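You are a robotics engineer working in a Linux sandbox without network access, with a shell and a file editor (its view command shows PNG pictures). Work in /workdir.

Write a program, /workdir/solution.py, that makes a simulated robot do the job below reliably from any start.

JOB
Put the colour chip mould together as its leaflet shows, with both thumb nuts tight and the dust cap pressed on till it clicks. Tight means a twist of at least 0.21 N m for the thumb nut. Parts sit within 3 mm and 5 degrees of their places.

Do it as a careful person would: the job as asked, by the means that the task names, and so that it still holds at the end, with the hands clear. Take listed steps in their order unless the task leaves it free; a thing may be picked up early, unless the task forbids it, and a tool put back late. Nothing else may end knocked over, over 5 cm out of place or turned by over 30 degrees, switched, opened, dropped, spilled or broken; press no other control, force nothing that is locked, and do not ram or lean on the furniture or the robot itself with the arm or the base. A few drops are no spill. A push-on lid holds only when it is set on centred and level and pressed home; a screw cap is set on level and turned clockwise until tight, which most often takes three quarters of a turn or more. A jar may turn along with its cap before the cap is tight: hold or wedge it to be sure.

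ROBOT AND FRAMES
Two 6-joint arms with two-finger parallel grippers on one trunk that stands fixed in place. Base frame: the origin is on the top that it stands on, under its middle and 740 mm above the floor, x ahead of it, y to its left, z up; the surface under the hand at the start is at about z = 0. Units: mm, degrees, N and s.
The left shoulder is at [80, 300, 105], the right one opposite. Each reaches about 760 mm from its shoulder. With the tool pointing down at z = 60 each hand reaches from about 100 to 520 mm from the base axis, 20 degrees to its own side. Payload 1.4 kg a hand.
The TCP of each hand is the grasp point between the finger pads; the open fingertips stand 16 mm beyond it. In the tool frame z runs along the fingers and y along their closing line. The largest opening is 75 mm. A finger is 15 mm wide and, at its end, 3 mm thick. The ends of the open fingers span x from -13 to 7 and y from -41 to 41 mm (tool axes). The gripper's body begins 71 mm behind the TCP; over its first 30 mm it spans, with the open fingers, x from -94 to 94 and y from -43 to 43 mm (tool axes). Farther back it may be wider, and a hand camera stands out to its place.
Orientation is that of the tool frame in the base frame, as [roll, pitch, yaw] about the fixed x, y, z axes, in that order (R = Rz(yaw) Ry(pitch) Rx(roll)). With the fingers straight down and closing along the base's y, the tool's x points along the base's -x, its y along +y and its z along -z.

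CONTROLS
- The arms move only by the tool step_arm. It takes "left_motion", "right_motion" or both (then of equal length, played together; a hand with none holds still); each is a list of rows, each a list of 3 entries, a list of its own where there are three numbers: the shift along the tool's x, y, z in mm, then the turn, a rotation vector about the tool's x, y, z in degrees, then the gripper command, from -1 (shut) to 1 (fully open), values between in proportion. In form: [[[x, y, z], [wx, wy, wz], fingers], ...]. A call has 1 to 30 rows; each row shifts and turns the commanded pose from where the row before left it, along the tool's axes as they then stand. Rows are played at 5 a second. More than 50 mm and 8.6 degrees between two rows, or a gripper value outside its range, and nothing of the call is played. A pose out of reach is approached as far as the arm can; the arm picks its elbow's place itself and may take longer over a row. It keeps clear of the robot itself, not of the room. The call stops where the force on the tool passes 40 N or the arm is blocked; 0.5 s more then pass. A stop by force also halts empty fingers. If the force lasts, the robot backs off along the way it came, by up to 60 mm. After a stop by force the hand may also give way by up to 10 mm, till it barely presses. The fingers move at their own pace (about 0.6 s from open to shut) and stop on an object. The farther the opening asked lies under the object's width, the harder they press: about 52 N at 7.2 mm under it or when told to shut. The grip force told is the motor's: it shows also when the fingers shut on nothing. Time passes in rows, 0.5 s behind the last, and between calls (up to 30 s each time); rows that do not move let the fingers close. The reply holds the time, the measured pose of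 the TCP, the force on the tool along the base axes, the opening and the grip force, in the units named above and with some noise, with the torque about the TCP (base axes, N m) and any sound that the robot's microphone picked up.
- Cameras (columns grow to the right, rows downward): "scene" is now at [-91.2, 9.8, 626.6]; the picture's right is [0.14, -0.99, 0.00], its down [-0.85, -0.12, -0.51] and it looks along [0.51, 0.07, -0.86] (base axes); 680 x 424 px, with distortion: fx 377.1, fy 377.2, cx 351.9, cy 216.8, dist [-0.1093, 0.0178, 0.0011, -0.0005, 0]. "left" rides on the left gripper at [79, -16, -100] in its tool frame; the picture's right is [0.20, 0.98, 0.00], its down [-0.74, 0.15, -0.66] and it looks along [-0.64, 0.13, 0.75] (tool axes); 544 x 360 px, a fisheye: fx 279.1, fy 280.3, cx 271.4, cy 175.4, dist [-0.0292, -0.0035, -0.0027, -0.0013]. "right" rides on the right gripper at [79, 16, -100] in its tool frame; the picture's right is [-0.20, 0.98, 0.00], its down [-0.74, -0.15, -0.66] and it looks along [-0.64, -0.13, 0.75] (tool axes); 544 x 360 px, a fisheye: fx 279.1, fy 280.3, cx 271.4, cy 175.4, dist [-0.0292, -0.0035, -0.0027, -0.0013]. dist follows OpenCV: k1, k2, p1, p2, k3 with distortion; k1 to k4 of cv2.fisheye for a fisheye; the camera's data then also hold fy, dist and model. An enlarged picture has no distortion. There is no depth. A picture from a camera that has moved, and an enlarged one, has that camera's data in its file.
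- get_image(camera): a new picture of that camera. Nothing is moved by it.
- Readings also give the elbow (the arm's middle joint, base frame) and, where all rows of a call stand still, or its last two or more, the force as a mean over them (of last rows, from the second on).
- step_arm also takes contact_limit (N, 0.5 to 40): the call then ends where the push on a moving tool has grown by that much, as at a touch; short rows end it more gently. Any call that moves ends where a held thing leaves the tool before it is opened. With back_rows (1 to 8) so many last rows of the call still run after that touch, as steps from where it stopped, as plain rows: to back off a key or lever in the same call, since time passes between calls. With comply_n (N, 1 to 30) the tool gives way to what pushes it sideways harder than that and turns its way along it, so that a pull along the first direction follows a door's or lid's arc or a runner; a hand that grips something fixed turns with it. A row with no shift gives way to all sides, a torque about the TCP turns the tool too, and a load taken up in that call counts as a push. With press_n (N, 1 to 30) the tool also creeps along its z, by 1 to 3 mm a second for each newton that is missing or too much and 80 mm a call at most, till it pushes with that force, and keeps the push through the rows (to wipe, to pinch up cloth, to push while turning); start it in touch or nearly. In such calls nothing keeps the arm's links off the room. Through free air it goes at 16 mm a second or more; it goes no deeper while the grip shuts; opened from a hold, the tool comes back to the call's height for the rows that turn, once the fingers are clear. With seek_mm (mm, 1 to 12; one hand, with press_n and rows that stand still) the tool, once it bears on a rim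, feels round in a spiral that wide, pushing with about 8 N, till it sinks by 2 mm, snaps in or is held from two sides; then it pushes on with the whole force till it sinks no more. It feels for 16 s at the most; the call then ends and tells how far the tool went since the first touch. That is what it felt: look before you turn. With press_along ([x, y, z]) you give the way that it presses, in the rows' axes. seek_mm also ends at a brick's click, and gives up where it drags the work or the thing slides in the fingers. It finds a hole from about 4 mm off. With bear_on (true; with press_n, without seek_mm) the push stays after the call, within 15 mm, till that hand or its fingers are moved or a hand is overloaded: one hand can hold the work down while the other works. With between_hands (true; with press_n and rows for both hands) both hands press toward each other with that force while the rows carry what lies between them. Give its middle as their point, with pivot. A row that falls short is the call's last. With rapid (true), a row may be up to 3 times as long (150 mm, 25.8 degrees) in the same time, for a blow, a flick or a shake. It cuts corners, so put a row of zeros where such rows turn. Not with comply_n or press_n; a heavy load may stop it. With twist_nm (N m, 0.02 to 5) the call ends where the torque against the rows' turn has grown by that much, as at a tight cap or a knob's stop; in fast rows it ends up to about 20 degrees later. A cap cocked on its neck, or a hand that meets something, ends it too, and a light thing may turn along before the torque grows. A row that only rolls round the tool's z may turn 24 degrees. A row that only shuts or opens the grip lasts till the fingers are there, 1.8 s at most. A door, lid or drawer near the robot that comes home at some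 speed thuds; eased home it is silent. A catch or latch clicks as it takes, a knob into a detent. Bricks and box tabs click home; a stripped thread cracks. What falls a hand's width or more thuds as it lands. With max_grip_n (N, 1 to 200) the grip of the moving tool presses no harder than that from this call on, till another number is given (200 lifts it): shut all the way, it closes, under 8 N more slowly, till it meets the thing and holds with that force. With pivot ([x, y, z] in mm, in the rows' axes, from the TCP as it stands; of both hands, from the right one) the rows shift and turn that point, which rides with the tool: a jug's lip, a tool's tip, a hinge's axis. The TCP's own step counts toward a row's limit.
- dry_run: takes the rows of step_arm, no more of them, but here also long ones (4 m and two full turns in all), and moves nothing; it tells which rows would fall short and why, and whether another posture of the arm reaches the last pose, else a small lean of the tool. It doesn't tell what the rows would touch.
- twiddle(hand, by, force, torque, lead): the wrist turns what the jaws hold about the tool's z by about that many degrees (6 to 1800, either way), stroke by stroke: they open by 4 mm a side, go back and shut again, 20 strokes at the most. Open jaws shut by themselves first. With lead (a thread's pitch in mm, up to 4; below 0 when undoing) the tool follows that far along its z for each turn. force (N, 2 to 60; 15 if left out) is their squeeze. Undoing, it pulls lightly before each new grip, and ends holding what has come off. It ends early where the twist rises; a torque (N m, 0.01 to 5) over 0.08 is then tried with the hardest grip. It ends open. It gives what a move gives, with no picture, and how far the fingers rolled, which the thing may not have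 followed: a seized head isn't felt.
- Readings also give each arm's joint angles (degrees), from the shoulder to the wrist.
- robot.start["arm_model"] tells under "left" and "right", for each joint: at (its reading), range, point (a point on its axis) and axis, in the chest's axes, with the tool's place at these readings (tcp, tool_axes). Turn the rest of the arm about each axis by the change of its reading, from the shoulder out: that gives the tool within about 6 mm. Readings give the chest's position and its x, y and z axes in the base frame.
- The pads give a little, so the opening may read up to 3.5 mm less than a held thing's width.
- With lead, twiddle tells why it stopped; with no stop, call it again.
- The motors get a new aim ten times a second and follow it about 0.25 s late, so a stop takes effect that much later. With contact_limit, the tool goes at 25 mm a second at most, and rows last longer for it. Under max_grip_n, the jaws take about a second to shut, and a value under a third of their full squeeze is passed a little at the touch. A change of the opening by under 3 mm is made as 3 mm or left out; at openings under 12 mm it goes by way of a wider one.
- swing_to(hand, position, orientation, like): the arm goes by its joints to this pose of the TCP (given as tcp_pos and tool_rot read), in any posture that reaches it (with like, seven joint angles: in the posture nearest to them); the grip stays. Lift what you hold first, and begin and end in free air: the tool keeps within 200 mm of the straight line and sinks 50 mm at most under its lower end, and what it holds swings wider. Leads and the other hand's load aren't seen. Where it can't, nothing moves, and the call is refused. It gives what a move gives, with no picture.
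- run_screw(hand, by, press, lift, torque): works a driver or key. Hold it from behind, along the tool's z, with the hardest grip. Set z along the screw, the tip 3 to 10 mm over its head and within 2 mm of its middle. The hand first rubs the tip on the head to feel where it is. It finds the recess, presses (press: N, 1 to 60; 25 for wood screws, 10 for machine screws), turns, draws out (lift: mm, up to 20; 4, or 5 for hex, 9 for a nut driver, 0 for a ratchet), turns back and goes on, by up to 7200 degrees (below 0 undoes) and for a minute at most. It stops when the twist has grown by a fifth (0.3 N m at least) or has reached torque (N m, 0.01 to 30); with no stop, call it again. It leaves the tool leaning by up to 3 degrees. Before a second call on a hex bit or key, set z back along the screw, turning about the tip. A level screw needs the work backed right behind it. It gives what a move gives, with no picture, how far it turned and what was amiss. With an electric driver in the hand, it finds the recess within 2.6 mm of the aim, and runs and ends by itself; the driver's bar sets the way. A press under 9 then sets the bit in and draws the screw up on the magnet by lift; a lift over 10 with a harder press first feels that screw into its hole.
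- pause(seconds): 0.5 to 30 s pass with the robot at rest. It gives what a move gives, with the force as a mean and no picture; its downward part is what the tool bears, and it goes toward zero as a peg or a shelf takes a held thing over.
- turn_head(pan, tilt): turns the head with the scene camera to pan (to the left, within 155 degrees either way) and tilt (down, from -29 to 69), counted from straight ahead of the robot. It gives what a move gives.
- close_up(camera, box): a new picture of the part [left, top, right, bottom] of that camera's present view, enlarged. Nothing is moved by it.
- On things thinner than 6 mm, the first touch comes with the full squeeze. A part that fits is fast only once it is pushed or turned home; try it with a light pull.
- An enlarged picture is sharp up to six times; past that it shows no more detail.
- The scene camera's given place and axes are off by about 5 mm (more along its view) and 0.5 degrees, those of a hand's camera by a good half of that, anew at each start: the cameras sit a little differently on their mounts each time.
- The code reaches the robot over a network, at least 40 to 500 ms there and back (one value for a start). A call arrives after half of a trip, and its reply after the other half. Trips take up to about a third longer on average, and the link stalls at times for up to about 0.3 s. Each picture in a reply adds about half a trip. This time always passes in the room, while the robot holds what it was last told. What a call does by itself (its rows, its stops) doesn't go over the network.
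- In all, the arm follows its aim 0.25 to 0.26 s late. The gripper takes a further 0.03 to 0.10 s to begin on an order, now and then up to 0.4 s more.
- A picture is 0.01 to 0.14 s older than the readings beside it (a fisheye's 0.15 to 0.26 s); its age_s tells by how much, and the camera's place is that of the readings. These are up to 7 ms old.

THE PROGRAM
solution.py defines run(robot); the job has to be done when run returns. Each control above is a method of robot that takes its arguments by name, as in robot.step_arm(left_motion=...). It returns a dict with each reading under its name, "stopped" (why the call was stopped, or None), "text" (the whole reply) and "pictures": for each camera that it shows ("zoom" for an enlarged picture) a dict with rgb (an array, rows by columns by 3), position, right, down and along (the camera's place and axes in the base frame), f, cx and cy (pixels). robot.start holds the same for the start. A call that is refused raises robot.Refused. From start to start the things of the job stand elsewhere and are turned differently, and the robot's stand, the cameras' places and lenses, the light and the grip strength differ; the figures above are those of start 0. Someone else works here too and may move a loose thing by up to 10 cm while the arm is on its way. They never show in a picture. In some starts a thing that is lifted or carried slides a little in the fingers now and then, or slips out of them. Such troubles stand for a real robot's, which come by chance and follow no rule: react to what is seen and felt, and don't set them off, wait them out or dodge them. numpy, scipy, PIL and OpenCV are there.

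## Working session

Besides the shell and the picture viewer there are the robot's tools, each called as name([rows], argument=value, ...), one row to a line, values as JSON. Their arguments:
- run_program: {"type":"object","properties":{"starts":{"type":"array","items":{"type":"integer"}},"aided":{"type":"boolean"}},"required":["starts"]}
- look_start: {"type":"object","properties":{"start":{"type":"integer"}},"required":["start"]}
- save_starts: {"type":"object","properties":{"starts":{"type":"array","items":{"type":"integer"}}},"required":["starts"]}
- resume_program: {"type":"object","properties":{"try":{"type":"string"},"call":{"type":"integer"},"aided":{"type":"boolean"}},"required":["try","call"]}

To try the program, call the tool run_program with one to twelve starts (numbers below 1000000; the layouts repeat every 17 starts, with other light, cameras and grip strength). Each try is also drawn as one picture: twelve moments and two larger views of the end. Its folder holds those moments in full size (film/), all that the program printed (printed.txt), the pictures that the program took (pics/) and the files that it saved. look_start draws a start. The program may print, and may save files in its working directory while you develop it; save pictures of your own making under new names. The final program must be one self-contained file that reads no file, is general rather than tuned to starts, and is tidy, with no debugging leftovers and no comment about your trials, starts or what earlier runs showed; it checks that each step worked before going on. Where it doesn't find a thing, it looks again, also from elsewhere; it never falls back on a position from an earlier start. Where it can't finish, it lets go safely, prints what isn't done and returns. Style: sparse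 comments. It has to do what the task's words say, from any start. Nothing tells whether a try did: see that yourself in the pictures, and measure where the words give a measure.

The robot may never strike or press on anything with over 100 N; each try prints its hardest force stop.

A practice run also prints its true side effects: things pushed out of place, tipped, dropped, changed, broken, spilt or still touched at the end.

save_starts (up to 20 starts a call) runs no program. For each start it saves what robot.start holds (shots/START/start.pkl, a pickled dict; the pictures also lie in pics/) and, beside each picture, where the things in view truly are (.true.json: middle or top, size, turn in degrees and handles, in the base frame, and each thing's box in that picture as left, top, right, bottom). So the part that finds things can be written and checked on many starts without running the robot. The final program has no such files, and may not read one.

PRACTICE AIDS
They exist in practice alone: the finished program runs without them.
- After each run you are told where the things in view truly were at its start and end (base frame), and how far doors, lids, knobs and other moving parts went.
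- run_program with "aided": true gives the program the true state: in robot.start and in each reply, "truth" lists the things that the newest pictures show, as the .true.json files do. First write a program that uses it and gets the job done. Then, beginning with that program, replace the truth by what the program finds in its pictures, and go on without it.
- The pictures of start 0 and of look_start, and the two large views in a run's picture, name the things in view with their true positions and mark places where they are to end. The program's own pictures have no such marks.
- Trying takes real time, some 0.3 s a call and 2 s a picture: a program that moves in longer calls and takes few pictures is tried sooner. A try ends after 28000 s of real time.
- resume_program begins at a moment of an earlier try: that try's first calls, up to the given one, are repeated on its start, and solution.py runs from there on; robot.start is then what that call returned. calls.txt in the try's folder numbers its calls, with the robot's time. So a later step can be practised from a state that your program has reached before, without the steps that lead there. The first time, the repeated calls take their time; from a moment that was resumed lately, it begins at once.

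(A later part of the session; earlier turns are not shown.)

```bash
cd /workdir && ls && wc -l src/*.py z_*.py dev.py tscan.py && cat src/a_geom.py src/b_parts.py
```

```text
__pycache__
an4.py
build.sh
cal.pkl
cal.py
dev.py
dims.py
errfit.py
exp1.py
exp2.py
exp3.py
exp4.py
fing.py
fits.pkl
kin.py
mont.py
mounts.pkl
pics
rect.py
runs
shots
show.py
solution.py
src
start0
t.py
tscan.py
v
z_debug.py
z_truth.py
  209 src/a_geom.py
  165 src/b_parts.py
  247 src/c_vision.py
  123 src/d_belief.py
  194 src/e_arm.py
  130 src/f_plan.py
  208 src/g_look.py
  241 src/h_job.py
   61 src/i_job.py
   65 z_debug.py
   38 z_truth.py
   51 dev.py
   49 tscan.py
 1781 total
"""Assembles the colour chip mould with two arms, guided by edge models of its parts.

Poses are 4 x 4 matrices in mm; angles are degrees. A twist is (shift, turn) in a pose's own axes.
"""
from functools import cached_property, lru_cache

import cv2
import numpy as np
from scipy.spatial import ConvexHull
from scipy.spatial.transform import Rotation

norm = np.linalg.norm
UP = np.array([0.0, 0.0, 1.0])


class Failed(Exception):
    """A step did not work."""


# ---------------------------------------------------------------- geometry

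def turn(vector):
    return cv2.Rodrigues(np.radians(np.asarray(vector, float)))[0]


def turn_of(R):
    return Rotation.from_matrix(R).as_rotvec(degrees=True)


def pose(p=(0, 0, 0), R=np.eye(3)):
    T = np.eye(4)
    T[:3, :3], T[:3, 3] = R, p
    return T


def spin(x=0.0, y=0.0, z=0.0):
    return pose(R=turn([x, y, z]))


def shift(x=0.0, y=0.0, z=0.0):
    return pose((x, y, z))


def raised(T, by):
    return shift(z=by) @ T


def drawn_back(T, by):
    """A tool's pose, raised in the plane between its fingers."""
    return pose(by * unit(UP - T[2, 1] * T[:3, 1])) @ T


def inv(T):
    return pose(-T[:3, :3].T @ T[:3, 3], T[:3, :3].T)


def apply(T, X):
    return np.asarray(X, float) @ T[:3, :3].T + T[:3, 3]


def moved(T, twist):
    return T @ pose(twist[:3], turn(twist[3:]))


def twist_to(A, B):
    D = inv(A) @ B
    return np.r_[D[:3, 3], turn_of(D[:3, :3])]


def unit(v):
    return v / (norm(v, axis=-1, keepdims=True) + 1e-12)


def angle(a, b):
    return np.degrees(np.arctan2(norm(np.cross(a, b)), np.dot(a, b)))


def swing(a, b):
    """The shortest turn that takes direction a to direction b."""
    return turn(unit(np.cross(a, b)) * angle(a, b))


def corners(low, high):
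    return np.array([[x, y, z] for x in (low[0], high[0]) for y in (low[1], high[1])
                     for z in (low[2], high[2])], float)


def ring(x, y, z, r, n):
    a = np.arange(n) * 2 * np.pi / n
    return np.column_stack([x + r * np.cos(a), y + r * np.sin(a), np.full(n, float(z))])


def block(low, high):
    return Solid(corners(low, high))


class Solid:
    """A convex body."""

    def __init__(self, points):
        hull = ConvexHull(points)
        self.points = hull.points[hull.vertices]
        self.planes = np.unique(hull.equations.round(4), axis=0)
        self.middle = (self.points.min(0) + self.points.max(0)) / 2
        self.radius = norm(self.points - self.middle, axis=1).max()
        pairs = {(min(a, b), max(a, b)) for face in hull.simplices for a, b in zip(face, np.roll(face, 1))}
        skin = np.vstack([np.linspace(hull.points[a], hull.points[b], 12) for a, b in pairs])
        cells = np.round(skin / max(3.0, self.radius / 8))
        self.skin = np.vstack([self.points, skin[np.unique(cells, axis=0, return_index=True)[1]]])

    def distance(self, X):
        return (X @ self.planes[:, :3].T + self.planes[:, 3]).max(1)

    def hides(self, eye, X, grow):
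        """Which of the points X lie behind this body, seen from eye."""
        gap = self.planes[:, :3] @ eye + self.planes[:, 3] - grow
        rate = (X - eye) @ self.planes[:, :3].T + 1e-9
        at = -gap / rate
        enter = np.where(rate < 0, at, 0).max(1)
        return (enter > 0) & (enter < np.where(rate < 0, 1, at).min(1, initial=1))


class Shape:
    """The edges that a thing shows and the convex bodies that it is made of."""

    def __init__(self, step=1.0, solids=()):
        self.step = step
        self.edges = np.zeros((0, 7))
        self.walls = []
        self.solids = list(solids)

    def path(self, points, weight=1.0):
        points = np.asarray(points, float)
            n = max(1, round(norm(b - a) / self.step))
            X = a + np.outer((np.arange(n) + 0.5) / n, b - a)
            self.edges = np.r_[self.edges, np.c_[X, np.tile(np.r_[unit(b - a), weight], (n, 1))]]
        return self

    def frame(self, x, y, z, weight=1.0, at=(0, 0)):
        return self.path(np.add([(x, y, z), (-x, y, z), (-x, -y, z), (x, -y, z), (x, y, z)], (*at, 0)), weight)

    def circle(self, r, z, x=0.0, y=0.0, weight=1.0):
        n = max(20, round(2 * np.pi * r / self.step))
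        X = ring(x, y, z, r, n)
        self.edges = np.r_[self.edges, np.c_[X, np.cross(UP, X - (x, y, z)) / r, np.full(n, weight)]]
        return self

    def box(self, x, y, low, high, foot=1.0, at=(0, 0)):
        points = corners((-x, -y, low), (x, y, high)) + (*at, 0)
        self.solids.append(Solid(points))
        for post in points.reshape(4, 2, 3):
            self.path(post, foot)
        return self.frame(x, y, high, 1.0, at).frame(x, y, low, foot, at)

    def lathe(self, profile, x=0.0, y=0.0):
        """A convex turned body; profile lists (radius, height, weight of that rim)."""
        self.solids.append(Solid(np.vstack([ring(x, y, z, r, 24) for r, z, _ in profile])))
        for r, z, weight in profile:
            if weight:
                self.circle(r, z, x, y, weight)
        for (r, z, _), (r2, z2, _) in zip(profile, profile[1:]):
            if r == r2:
                self.walls.append((x, y, r, z, z2))
        return self

    def join(self, other, T):
        rows = other.edges.copy()
        rows[:, :3], rows[:, 3:6] = apply(T, rows[:, :3]), rows[:, 3:6] @ T[:3, :3].T
        rows[:, 6] *= other.step / self.step
        self.edges = np.r_[self.edges, rows]
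        self.solids += [Solid(apply(T, solid.points)) for solid in other.solids]
        return self

    def outline(self, eye):
        """Rows of point, direction and weight for the edges that are seen from eye."""
        rows = [self.edges]
        for x, y, r, low, high in self.walls:
            far = np.hypot(eye[0] - x, eye[1] - y)
            if far > r:
                n = max(2, round((high - low) / self.step))
                z = low + (np.arange(n) + 0.5) * (high - low) / n
                for side in (-1, 1):
                    a = np.arctan2(eye[1] - y, eye[0] - x) + side * np.arccos(r / far)
                    row = np.tile([x + r * np.cos(a), y + r * np.sin(a), 0, 0, 0, 1, 1], (n, 1))
                    row[:, 2] = z
                    rows.append(row)
        rows = np.vstack(rows)
        for solid in self.solids:
            rows = rows[~solid.hides(eye, rows[:, :3], -0.1)]
        return rows

    @property
    def points(self):
        return np.vstack([solid.points for solid in self.solids])


def gap(a, A, b, B, limit):
    """The distance between shapes a and b at poses A and B, or the limit if it is more."""
    there, back = inv(B) @ A, inv(A) @ B
    middles, radii = apply(there, [s.middle for s in a.solids]), np.array([s.radius for s in a.solids])
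    for other in b.solids:
        for i in np.flatnonzero(other.distance(middles) - radii < limit):
            solid = a.solids[i]
            limit = min(limit, other.distance(apply(there, solid.skin)).min(),
                        solid.distance(apply(back, other.skin)).min())
    return limit


# ---------------------------------------------------------------- the kit

BOARD_TOP = 8.0
PAD = np.array([-1.0, 0.0, 16.0])   # middle of the fingertips' end, in the tool's frame


class Kind:
    """A kind of thing, with the turns that leave it alike, the ways it may lie and the ways to grip it.

    A grip pinches the part at a height on its axis, with the fingertips a bite beyond that point.
    """

    def __init__(self, name, colour, shape, twins=(), turned=False, heights=(0,), bites=(0,), axes=(1,), count=1):
        self.name, self.colour, self.shape, self.turned, self.count = name, colour, shape, turned, count
        self.squeeze = 12 if colour == 'red' else 200
        self.half = shape.points.max(0)
        self.radius = norm(shape.points, axis=1).max()
        twins = [np.eye(4), *twins]
        self.alike = np.array([T @ spin(z=a) for T in twins for a in range(0, 360 if turned else 1, 15)])
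        self.faces = [np.eye(4), spin(y=90), spin(y=180)]
        if turned:
            self.faces = self.faces[:4 - len(twins)]
            tilts = [(0, 1), (25, 8), (55, 14), (90, 20), (125, 14), (155, 8), (180, 1)][:10 - 3 * len(twins)]
            ways = [(1, 1, lean, height, bite) for lean in np.arange(-135, 136, 7.5)
                    for height in heights for bite in bites] + [(2, 1, 0, 0, bite) for bite in bites]
            attitudes = [spin(z=360 * i / n) @ spin(y=tilt) for tilt, n in tilts for i in range(n)]
        else:
            self.faces += [spin(x=90), spin(y=-90), spin(x=-90)][:5 - 2 * len(twins)]
            self.faces = self.faces if len(axes) > 1 else self.faces[:1]
            ways = [(axis, side, lean, 0, bite) for axis in axes for side in (1, -1)
                    for lean in range(-180, 180, 15) for bite in bites]
            attitudes = [spin(z=a) @ face for face in self.faces
                         for a in np.arange(0, 360 if len(axes) > 1 else 180, 400 / self.radius)]
        self.stances = [raised(T, -self.bottom(T)) for T in attitudes]
        self.grips = np.array([self.grip(*way) for way in ways])
        self.widths = np.array([2 * self.half[way[0]] for way in ways])
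        self.flaws = np.array([0.35 * (max(bites) - bite) + 0.15 * abs(height - heights[0]) + 2 * (axis == 2)
                               for axis, _, _, height, bite in ways])

    @staticmethod
    def grip(axis, side, lean, height, bite):
        closing = side * np.eye(3)[axis]
        along = -UP if axis < 2 else np.eye(3)[0]
        R = np.column_stack([np.cross(closing, along), closing, along])
        return pose(height * UP, R) @ spin(y=lean) @ pose(bite * UP - PAD)

    def turn_between(self, A, B):
        """The angle between two poses of such a part, apart from turns that leave it alike."""
        D = inv(A) @ B @ self.alike
        cosine = D[:, 2, 2] if self.turned else (np.trace(D, axis1=1, axis2=2) - 2) / 2
        return np.degrees(np.arccos(min(1, cosine.max())))

    def bottom(self, T):
        return apply(T, self.shape.points)[:, 2].min()


def board_shape():
    shape = Shape(4.0).box(150, 320, 0, BOARD_TOP, 0).box(15, 95, BOARD_TOP, 20, 0.5, (85, 200))
    shape.box(20, 20, BOARD_TOP, 22, 0.5, (87, -155))
    shape.solids += [block((42, y - 4, BOARD_TOP), (108, y + 4, 16)) for y in (18, -58)]
    return shape


def leaflet_shape():
    lean = spin(y=30)
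    shape = Shape(4.0, [Solid(apply(lean, corners((0, -210, -2), (4, 210, 305))))])
    for y in (-210, -203, -101, 0, 101, 203, 210):
        shape.path(apply(lean, [(0, y, 8), (0, y, 180)]), 0.5)
    for z in (0, 7, 96):
        shape.path(apply(lean, [(0, -203, z), (0, 203, z)]))
    return shape


def stand_shape():
    """The table, the head's pole and the feet of the arms."""
    shape = Shape(4.0, [block((-300, -1000, -50), (1000, 1000, 0))])
    shape.lathe([(42, 60, 0), (42, 300, 0)]).lathe([(48, 0, 0), (42, 60, 0)])
    for y in (-300, 300):
        shape.lathe([(42, 0, 0), (42, 55, 0), (60, 80, 0), (60, 140, 0)], 60, y)
        shape.solids.append(block((24, y - 100, 0), (96, y + 100, 3)))
    return shape


def bolster_shape():
    shape = Shape(2.0).box(95, 38, -22, 0, 0.3).frame(47.1, 21.8, 0)
    for k in (-1, 1):
        shape.circle(6.6, 0, 58 * k, -16 * k).lathe([(4, 0, 0), (4, 45.3, 0.3), (3, 46.3, 1)], 80 * k)
    return shape


def plate_shape():
    shape = Shape(2.0).box(95, 26, -7, 7, 0.3).circle(7.5, 7)
    for k in (-1, 1):
        shape.circle(6.6, 7, 58 * k, -16 * k).circle(5, 7, 80 * k).circle(6, 7, 37.3 * k, 11 * k)
    return shape


def runner_shape():
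    shape = Shape(1.0, [block((-10, -21, -13), (10, 21, 10)), block((-10, 3.2, 10), (10, 21, 13)),
                        block((-10, -21, 10), (10, -3.2, 13))]).frame(10, 21, -13)
    for k in (-1, 1):
        shape.path([(-10, 3.2 * k, 13), (-10, 21 * k, 13), (10, 21 * k, 13), (10, 3.2 * k, 13)])
        shape.path([(-10, 3.2 * k, 13), (10, 3.2 * k, 13)], 1.5)
        shape.path([(10 * k, -3.2, 13), (10 * k, -3.2, 10), (10 * k, 3.2, 10), (10 * k, 3.2, 13)], 2)
        for side in (-1, 1):
            shape.path([(10 * k, 21 * side, -13), (10 * k, 21 * side, 13)])
    return shape


def insert_shape():
    shape = Shape(1.0).box(18, 21, -13, 13).frame(13.9, 18.2, 13, 0.1, (2.1, 0)).circle(5.25, 11.5, 9.3, 11, 2.5)
    shape.path([(-18, -2, 13), (-18, -2, 12), (-18, 2, 12), (-18, 2, 13)], 3)
    shape.solids = [block((-18, -21, -13), (18, 21, 11.5)), block((-18, 18.2, 11.5), (18, 21, 13)),
                    block((-18, -21, 11.5), (18, -18.2, 13))]
    return shape


def pin_shape(r, h, bevel):
    return Shape(0.5).lathe([(r - bevel, -h, 1), (r, bevel - h, 1), (r, h - bevel, 1), (r - bevel, h, 1)])


STAND = Kind('stand', None, stand_shape())
BOARD = Kind('kit board', 'blue', board_shape())
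LEAFLET = Kind('leaflet', None, leaflet_shape())
FINGERS, CLOTH = (Kind(name, None, Shape(1.0, [block((0, 0, 0), (1, 1, 1))])) for name in ('fingers', 'cloth'))
BOLSTER = Kind('bolster', 'steel', bolster_shape(), [spin(z=180)])
RUNNER = Kind('runner block', 'black', runner_shape(), [spin(z=180)], bites=(-2.5, 2, 6), axes=(0, 1, 2))
INSERT = Kind('cavity insert', 'brass', insert_shape(), bites=(-2.5, 2, 6), axes=(0, 1, 2), count=2)
CORE_PIN = Kind('core pin', 'black', pin_shape(5, 14.5, 1.5), [spin(x=180)], True, (2, 6, 9.5), (3, 4.5, 7), count=2)
GUIDE_PIN = Kind('guide pin', 'steel', pin_shape(6, 21, 1.8), [spin(x=180)], True, (5, 11, 16), (3.5, 5, 8), count=2)
PLATE = Kind('top plate', 'steel', plate_shape(), [spin(z=180)], bites=(6, 10))
NUT = Kind('thumb nut', 'black', Shape(0.7).lathe([(9.1, -9, 1), (9.1, -2.9, 0)])
           .lathe([(13.7, -2.9, 1), (13.7, 8, 0), (13.1, 9, 1)]).circle(4.3, 9).circle(4.3, -9),
           turned=True, heights=(3,), bites=(4, 7, 9.5), count=2)
BUSH = Kind('sprue bush', 'steel', Shape(0.7).lathe([(5.4, -17, 0.5), (6.8, -15.6, 0.5), (6.8, -3.2, 0)])
            .lathe([(12, -3.2, 1), (12, 15.5, 1), (10.5, 17, 1)]),
            turned=True, heights=(7,), bites=(4, 7.5))
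RING = Kind('locating ring', 'orange', Shape(1.0).lathe([(22, -5.5, 1), (22, 4.7, 1), (21.2, 5.5, 1)])
            .circle(13.4, 5.5).circle(13, -5.5), [spin(x=180)], True, bites=(2, 3.8))
CAP = Kind('dust cap', 'red', Shape(1.0).lathe([(15, -8, 1), (15, 6.5, 1), (13.5, 8, 1)]).circle(12, -8),
           turned=True, bites=(3, 6))
PARTS = (PLATE, INSERT, RING, CAP, RUNNER, NUT, BUSH, GUIDE_PIN, CORE_PIN)


@lru_cache(None)
def hand_shape(opening, side):
    """The hand in the tool's frame: two fingers, the body, the wrist and the camera."""
    z = np.array([16, 14.5, 7, 0, -6, -12, -30, -50, -70])
    front = np.array([5.2, 6.6, 7.2, 7.2, 7.3, 7.3, 9.2, 9.9, 11])
    back = np.array([-5, -6.9, -13.7, -19.4, -23, -27.9, -42.5, -53.4, -80])
    outer = opening / 2 + np.array([0, 2, 3, 4.2, 5.2, 6.1, 12.2, 20.1, 21])
    inner = opening / 2 + 0.04 * np.maximum(0, -6 - z)
    shape = Shape(1.0)
    for k in (-1, 1):
        shape.path(np.c_[front, k * outer, z][:-1])
        if opening > 30:
            shape.path(np.r_[[(front[0], k * inner[0], z[0])], np.c_[back, k * inner, z][:-1]])
        for part in (slice(0, 6), slice(5, 9)):
            shape.solids.append(Solid(np.vstack([np.c_[x, k * y, z][part] for x in (front, back)
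                                                 for y in (inner, outer)])))
    shape.solids += [block((-97, -46, -110), (18, 46, -66)), block((-85, -40, -205), (-3, 40, -110)),
                     block((0, -16 * side - 20, -135), (100, -16 * side + 20, -80))]
    return shape
```

```bash
cd /workdir && cat src/c_vision.py src/d_belief.py
```

```text
# ---------------------------------------------------------------- seeing

def camera_pose(data):
    axes = np.column_stack([data['right'], data['down'], data['along']])
    return pose(data['position'], Rotation.from_matrix(axes).as_matrix())


def to_pixels(lens, X):
    """Pixels of points that are given in the camera's frame."""
    x = X[:, :2] / np.maximum(X[:, 2:], 1.0)
    k = lens.get('dist')
    if k is not None:
        r = norm(x, axis=1, keepdims=True) + 1e-9
        if lens.get('model') == 'fisheye':
            t = np.arctan(r)
            x = x / r * t * (1 + k[0] * t ** 2 + k[1] * t ** 4 + k[2] * t ** 6 + k[3] * t ** 8)
        else:
            r = np.minimum(r, 1.6)
            x = x * (1 + k[0] * r ** 2 + k[1] * r ** 4)
    return x * (lens['f'], lens.get('fy', lens['f'])) + (lens['cx'], lens['cy'])


def slopes(picture):
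    """Products of a picture's slopes along x and y, summed over its colours."""
    gx, gy = (cv2.Sobel(picture, cv2.CV_32F, *d) / 8 for d in ((1, 0), (0, 1)))
    return [(a * b).sum(2) for a, b in ((gx, gx), (gx, gy), (gy, gy))]


class View:
    """A picture, its camera, and the bodies that may hide things in it."""

    def __init__(self, data, camera):
        self.lens, self.camera = data, camera
        self.block([])
        self.eye = camera.eye(camera.belief.x, data)
        self.rgb = np.asarray(data['rgb'], np.float32)
        self.size = np.array(self.rgb.shape[1::-1])
        self.tone = cv2.GaussianBlur(np.sqrt(self.rgb + 12) * 20, (0, 0), 0.8)
        self.grain = max(0.5, float(np.median(norm(np.diff(self.tone, axis=1), axis=2))))
        self.maps = {}

    def pixels(self, X):
        return to_pixels(self.lens, apply(inv(self.eye), np.atleast_2d(X)))

    def ray(self, uv):
        """The direction to a pixel of an enlarged picture."""
        return unit(self.eye[:3, :3] @ np.r_[(uv - (self.lens['cx'], self.lens['cy'])) / self.lens['f'], 1])

    def at_height(self, point, z):
        """The point at height z that is seen behind or before this one."""
        eye = self.eye[:3, 3]
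        return eye + (point - eye) * (z - eye[2]) / (point[..., 2:] - eye[2])

    @cached_property
    def tints(self):
        hue, depth, light = cv2.split(cv2.cvtColor(cv2.blur(self.rgb, (3, 3)) / 255, cv2.COLOR_RGB2HSV))
        tints = {'brass': (np.abs(hue - 50) < 18) & (depth > 0.35), 'orange': (np.abs(hue - 23) < 13) & (depth > 0.5),
                 'red': (np.abs(hue - 180) > 166) & (depth > 0.45), 'black': light < 0.33}
        tints['steel'] = ~np.any([tints['brass'], tints['orange'], tints['red'], light < 0.15], 0)
        tints['blue'] = (np.abs(hue - 215) < 25) & (depth > 0.3) & (light > 0.25)
        return tints

    def cover(self, bodies, margin=0):
        """A mask of where these convex bodies, given by their corners, lie in the picture."""
        mask = np.zeros(self.rgb.shape[:2], np.uint8)
        for points in bodies:
            points = points[apply(inv(self.eye), points)[:, 2] > 20]
            if len(points):
                hull = cv2.convexHull(np.clip(self.pixels(points), -2e4, 2e4).astype(np.int32))
                cv2.fillConvexPoly(mask, hull, 1)
                cv2.polylines(mask, [hull], True, 1, 1 + int(2 * margin))
        return mask > 0

    def patches(self, colour, z):
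        """The convex outlines at height z of the large patches of a colour on the table, the largest first."""
        x, y = np.meshgrid(np.arange(-50, 560, 2.0), np.arange(-760, 760, 2.0))
        uv = self.pixels(np.c_[x.ravel(), y.ravel(), np.full(x.size, z)]).reshape(*x.shape, 2)
        plan = cv2.remap(self.tints[colour].astype(np.uint8), uv.astype(np.float32), None, cv2.INTER_NEAREST)
        plan = cv2.morphologyEx(plan, cv2.MORPH_OPEN, np.ones((3, 3)))
        rims = [rim for rim in cv2.findContours(plan, cv2.RETR_EXTERNAL, cv2.CHAIN_APPROX_SIMPLE)[0]
                if cv2.contourArea(rim) > 1200]
        return [(2 * cv2.convexHull(rim)[:, 0] + (x[0, 0], y[0, 0])).astype(np.float32)
                for rim in sorted(rims, key=cv2.contourArea, reverse=True)]

    def knots(self, mask, size):
        """Pixels round which sharp edges of several directions crowd within the mask, the clearest first."""
        xx, xy, yy = slopes(self.tone - cv2.GaussianBlur(self.tone, (0, 0), 2.5))
        weight = mask * (xx + yy) / (xx + yy + (2 + 2 * self.grain) ** 2) * (xx + yy > (1 + self.grain) ** 2)
        bent = weight * np.array([xx + yy, xx - yy, 2 * xy]) / (xx + yy + 1e-6)
        step = max(1, int(size / 5))
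        total, a, b = (cv2.GaussianBlur(cv2.blur(layer, (step, step))[::step, ::step], (0, 0), size / step,
                                        borderType=cv2.BORDER_CONSTANT) for layer in bent.astype(np.float32))
        crowd = (total - np.hypot(a, b)) * size
        peaks = np.argwhere((crowd >= cv2.dilate(crowd, np.ones((5, 5)))) & (crowd > 0.15))
        return step * peaks[np.argsort(-crowd[tuple(peaks.T)])][:, ::-1]

    def inside(self, uv, border=3):
        return ((uv > border) & (uv < self.size - 1 - border)).all(-1)

    def scale(self, point):
        """Pixels to a mm at that point."""
        return self.lens['f'] / max(apply(inv(self.eye), point)[2], 1.0)

    def block(self, things):
        placed = [(solid, T) for shape, T in ((thing.shape, thing.T) for thing in things) for solid in shape.solids]
        self.blockers = [(solid, inv(T)) for solid, T in placed]
        self.balls = np.reshape([(*apply(T, solid.middle), solid.radius) for solid, T in placed], (-1, 4))

    def outline(self, shape, T, blocked=True):
        eye = self.eye[:3, 3]
        rows = shape.outline(apply(inv(T), eye))
        X = apply(T, rows[:, :3])
        seen = self.inside(self.pixels(X))
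        if blocked and seen.any():
            middle = X[seen].mean(0)
            ray, to = unit(middle - eye), self.balls[:, :3] - eye
            aside = norm(to - np.outer(to @ ray, ray), axis=1) - self.balls[:, 3]
            for i in np.flatnonzero(aside < norm(X[seen] - middle, axis=1).max() + 1):
                solid, back = self.blockers[i]
                seen &= ~solid.hides(apply(back, eye), apply(back, X), 0.4)
        return rows[seen]

    def trace(self, rows, T):
        """Pixels, normals and weights of outline rows; edges seen end-on count less."""
        uv = self.pixels(apply(T, rows[:, :3]))
        along = self.pixels(apply(T, rows[:, :3] + 0.1 * rows[:, 3:6])) - uv
        weight = rows[:, 6] * np.minimum(1, norm(along, axis=1) / (0.1 * self.scale(T[:3, 3])))
        return uv, unit(along)[:, ::-1] * (1, -1), weight

    def crossings(self, uv, normal, reach):
        """Offsets along each normal and how clear an edge peaks there (0 to 1)."""
        d = np.arange(-reach - 2, reach + 2.01, 0.5)
        profile = 0
        for t in (-2, -1, 0, 1, 2):
            at = (uv + t * normal[:, ::-1] * (1, -1))[:, None] + d[:, None] * normal[:, None]
            profile = profile + cv2.remap(self.tone, at.astype(np.float32), None, cv2.INTER_LINEAR,
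                                          borderMode=cv2.BORDER_REPLICATE)
        slope = norm(profile[:, 3:] - profile[:, :-3], axis=2) / 7.5
        a, b, c = slope[:, :-2], slope[:, 1:-1], slope[:, 2:]
        offset = d[1:-4] + 0.75 + 0.25 * np.clip((c - a) / (2 * b - a - c + 1e-6), -1, 1)
        return offset, np.where((b >= a) & (b > c), b * b / (b * b + (1.2 + self.grain) ** 2), 0)

    def edge_maps(self, shrink, pad):
        """How clear an edge lies near each pixel, for twelve normals, in a picture shrunk and padded."""
        if (shrink, pad) not in self.maps:
            xx, xy, yy = slopes(cv2.resize(self.tone, None, fx=1 / shrink, fy=1 / shrink, interpolation=cv2.INTER_AREA))
            maps = []
            for a in np.arange(12) * np.pi / 12:
                across = np.maximum((xx - yy) * np.cos(2 * a) + 2 * xy * np.sin(2 * a) - 0.6 * (xx + yy), 0)
                clear = (across / (across + 0.4 * (2.5 + self.grain) ** 2)).astype(np.float32)
                maps.append(cv2.GaussianBlur(clear, (0, 0), 0.7) - 0.5 * cv2.blur(clear, (9, 9)))
            self.maps[shrink, pad] = np.pad(maps, ((0, 0), (pad, pad + 1), (pad, pad + 1)))
        return self.maps[shrink, pad]


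def spread(T, shifts, turns):
    """Covariance of a twist of T from standard deviations along and about the outer axes."""
    R = np.kron(np.eye(2), T[:3, :3])
    return R.T @ np.diag(np.r_[np.broadcast_to(shifts, 3), np.broadcast_to(turns, 3)] ** 2.0) @ R


class Fit:
    """A pose, how much of its outline is borne out (0 to 1), and what the pictures alone say of it."""

    def __init__(self, T, score=0.0, seen=0.0, info=np.zeros((6, 6)), pull=np.zeros(6)):
        self.T, self.score, self.seen, self.info, self.pull = T, score, seen, info, pull
        self.evidence = seen * (score - 0.5)


def refine(shape, T, views, prior, cov, off=1.0):
    """Moves the pose T, whose edges may be off by some mm, till they lie on those of the views."""
    stiffness = np.linalg.inv(cov)
    scale = views[0].scale(T[:3, 3])
    fine = max(0.8, 0.17 * scale)
    for width in (*np.geomspace(max(off * scale, 2 * fine), fine, 7), fine):
        info, pull, found, total = np.zeros((6, 6)), np.zeros(6), 0.0, 0.0
        for view in views:
            rows = view.outline(shape, T)
            if len(rows) < 6:
                continue
            uv, normal, weight = view.trace(rows, T)
            offset, clear = view.crossings(uv, normal, np.ceil(2.5 * width))
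            likely = clear * np.exp(-0.5 * (offset / width) ** 2)
            best = np.arange(len(uv)), likely.argmax(1)
            J = np.column_stack([((view.pixels(apply(moved(T, d), rows[:, :3])) - uv) * normal).sum(1)
                                 for d in 0.01 * np.eye(6)]) / 0.01
            w = weight * likely[best] * min(1, 40 / weight.sum()) / (0.5 * width) ** 2
            info += J.T @ (J * w[:, None])
            pull += J.T @ (w * offset[best])
            found += weight @ likely[best]
            total += weight.sum()
        if not total:
            return Fit(T)
        step = np.linalg.solve(info + stiffness, pull + stiffness @ twist_to(T, prior))
        T = moved(T, step)
    return Fit(T, found / total, total * shape.step, info, pull - info @ step)


def slide(shape, T, view, reach, grid, blocked=True):
    """The two best (score, pose) pairs when the shape is slid up to reach mm across the view."""
    rows = view.outline(shape, T, blocked)
    if len(rows) < 6:
        return []
    length = rows[:, 6].sum() * shape.step
    rows = rows[::1 + len(rows) // 120]
    scale = view.scale(T[:3, 3])
    shrink = int(np.clip(round(scale * grid), 1, 10))
    uv, normal, weight = view.trace(rows, T)
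    n = 4 * int(np.ceil(reach * scale / shrink / 4))
    maps = view.edge_maps(shrink, n)
    bins = np.round(np.arctan2(normal[:, 1], normal[:, 0]) * 12 / np.pi).astype(int) % 12
    weight = weight / (np.bincount(bins, weight)[bins] + 1e-6) ** 0.25
    score = np.zeros((2 * n + 1, 2 * n + 1), np.float32)
    for (u, v), b, w in zip(np.round((uv + 0.5) / shrink - 0.5).astype(int), bins, weight / weight.sum()):
        score += w * maps[b, v:v + 2 * n + 1, u:u + 2 * n + 1]
    peaks = np.argwhere(score >= cv2.dilate(score, np.ones((5, 5))))
    peaks = peaks[np.argsort(-score[tuple(peaks.T)])[:2]]
    return [(score[v, u] * length ** 0.5, pose(view.eye[:3, :3] @ np.array([u - n, v - n, 0]) * shrink / scale) @ T)
            for v, u in peaks]


def grid_for(kind):
    return float(np.clip(kind.radius / 14, 0.8, 2.0))


def sweep(kind, shape, guesses, view, reach):
    """Likely poses of a part that lies about as in one of the guesses, up to reach mm from it."""
    hits = [(score, pose(view.at_height(T[:3, 3], guess[2, 3]), T[:3, :3])) for guess in guesses
            for score, T in slide(shape, guess, view, reach, grid_for(kind), False)]
    hits.sort(key=lambda hit: -hit[0])
    return [T for _, T in hits if T[2, 2] > 0.99][:1] + [T for _, T in hits[:7]]


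def polish(kind, shape, hits, view, favourite=None, flips=True):
    """The best fit that the hits lead to; in doubt an upright one, or one that lies like the favourite."""
    def fitted(T, off):
        cov = spread(T, 4, 10)
        cov[5, 5] *= 0.01 if kind.turned else 1
        return refine(shape, T, [view], T, cov, off)

    def merit(fit):
        alike = favourite is not None and kind.turn_between(fit.T, favourite) < 25
        return fit.evidence + 0.1 * kind.radius * ((fit.T[2, 2] > 0.8) + 2 * alike)

    best = max((fitted(T, 1.2 * grid_for(kind)) for T in hits), key=merit, default=Fit(np.eye(4)))
    flips = 180 * np.eye(3) if flips and len(kind.faces) > 1 else []
    return max([best, *(fitted(best.T @ spin(*flip), 0.5) for flip in flips)], key=merit)


# ---------------------------------------------------------------- what is known

class Belief:
    """One Kalman filter over the errors of arms and cameras and the poses of things."""

    def __init__(self):
        self.x, self.P = np.zeros(0), np.zeros((0, 0))
        self.things = []

    def add(self, mean, deviation):
        slots = len(self.x) + np.arange(len(mean))
        self.x, self.P = np.r_[self.x, mean], np.pad(self.P, (0, len(mean)))
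        self.P[slots, slots] = np.square(deviation)
        return slots

    def fade(self, slots, keep, fresh):
        """Keeps that share of what is known of the slots and adds a fresh covariance."""
        self.x[slots] *= keep
        self.P[slots] *= np.reshape(keep, (-1, 1))
        self.P[:, slots] *= keep
        self.P[np.ix_(slots, slots)] += fresh

    def expect(self, thing, view):
        """Where the thing should appear, the Jacobian of that pose and its covariance."""
        camera = view.camera
        T = thing.T
        back = inv(camera.eye(self.x, view.lens)) @ T
        H = np.zeros((6, len(self.x)))
        for i in {*thing.slots, *camera.lens_slots}:
            x = self.x.copy()
            x[i] += 0.01
            H[:, i] = twist_to(back, inv(camera.eye(x, view.lens)) @ thing.pose(x)) / 0.01
        return T, H, H @ self.P @ H.T + 1e-4 * np.eye(6)

    def match(self, thing, view):
        """The best fit of a thing near where it is expected."""
        T, _, S = self.expect(thing, view)
        kind, shape = thing.kind, thing.shape
        draws = np.random.default_rng(0).multivariate_normal(np.zeros(6), S, 40)
        across = np.std(draws[:, :3] @ T[:3, :3].T @ view.eye[:3, :2], 0).max()
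        wobble = np.radians(draws[:, 3:].std(0).max()) * norm(shape.edges[:, :3], axis=1).max()
        guesses = [T] + [moved(T, d) for d in draws[:int(3 * wobble ** 2)]]
        hits = [hit for G in guesses for hit in slide(shape, G, view, 3 * across + 1, grid_for(kind))]
        hits = sorted(hits, key=lambda hit: -hit[0])[:4]

        def surprise(fit):
            off = twist_to(T, fit.T)
            return off @ np.linalg.solve(S, off)

        off = np.clip(wobble, 0.7, 2.5)
        fits = [refine(shape, G, [view], T, S, off) for G in (T, *(hit[1] for hit in hits))]
        fit = max(fits, key=lambda fit: fit.score - 0.003 * surprise(fit))
        fit.surprise = surprise(fit)
        return fit

    def learn(self, thing, view, fit):
        T, H, S = self.expect(thing, view)
        floor = spread(inv(view.eye) @ T, (0.12, 0.12, 0.004 * norm(T[:3, 3] - view.eye[:3, 3])), 0.15)
        gain = self.P @ H.T @ np.linalg.inv(np.eye(6) + fit.info @ (S + floor))
        self.x += gain @ (fit.info @ twist_to(T, fit.T) + fit.pull)
        self.P -= gain @ fit.info @ H @ self.P
        self.P = (self.P + self.P.T) / 2
        for other in self.things:
            other.local = moved(other.local, self.x[other.own])
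            self.x[other.own] = 0
        view.eye = view.camera.eye(self.x, view.lens)


class Thing:
    """Something with an uncertain pose, either in the room or riding on a hand or another thing."""

    def __init__(self, belief, kind, T, cov):
        self.belief, self.kind, self.shape = belief, kind, kind.shape
        self.own = belief.add(np.zeros(6), 0)
        self.put(T, cov)
        belief.things.append(self)

    def put(self, T, cov, parent=None):
        self.parent = parent
        self.local = inv(parent.T) @ T if parent else T
        self.belief.fade(self.own, 0, cov)

    def loosen(self, shifts, turns):
        self.belief.fade(self.own, 1, spread(self.T, shifts, turns))

    def pose(self, x):
        T = moved(self.local, x[self.own])
        return self.parent.pose(x) @ T if self.parent else T

    @property
    def T(self):
        return self.pose(self.belief.x)

    @property
    def slots(self):
        return [*self.own, *(self.parent.slots if self.parent else ())]


class Head:
    """The scene camera."""

    def __init__(self, robot, belief):
        self.robot, self.belief = robot, belief
        self.lens_slots = belief.add(np.zeros(6), [4, 4, 8, 0.45, 0.45, 0.45])
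        self.lens = robot.start['pictures']['scene']

    def eye(self, x, lens):
        return moved(camera_pose(lens), x[self.lens_slots])

    def face(self, point):
        self.robot.turn_head(pan=float(np.degrees(np.arctan2(point[1], point[0] + 65))), tilt=60)
        self.lens = self.robot.get_image(camera='scene')['pictures']['scene']
        return View(self.lens, self)

    def look(self, points):
        size = np.array(self.lens['rgb'].shape[1::-1])
        uv = np.clip(View(self.lens, self).pixels(points), 0, size)
        half = np.maximum(np.ptp(uv, axis=0), size / 6) / 2
        middle = np.clip((uv.min(0) + uv.max(0)) / 2, half, size - half)
        reply = self.robot.close_up(camera='scene', box=[int(v) for v in (*(middle - half), *(middle + half))])
        return View(reply['pictures']['zoom'], self)
```

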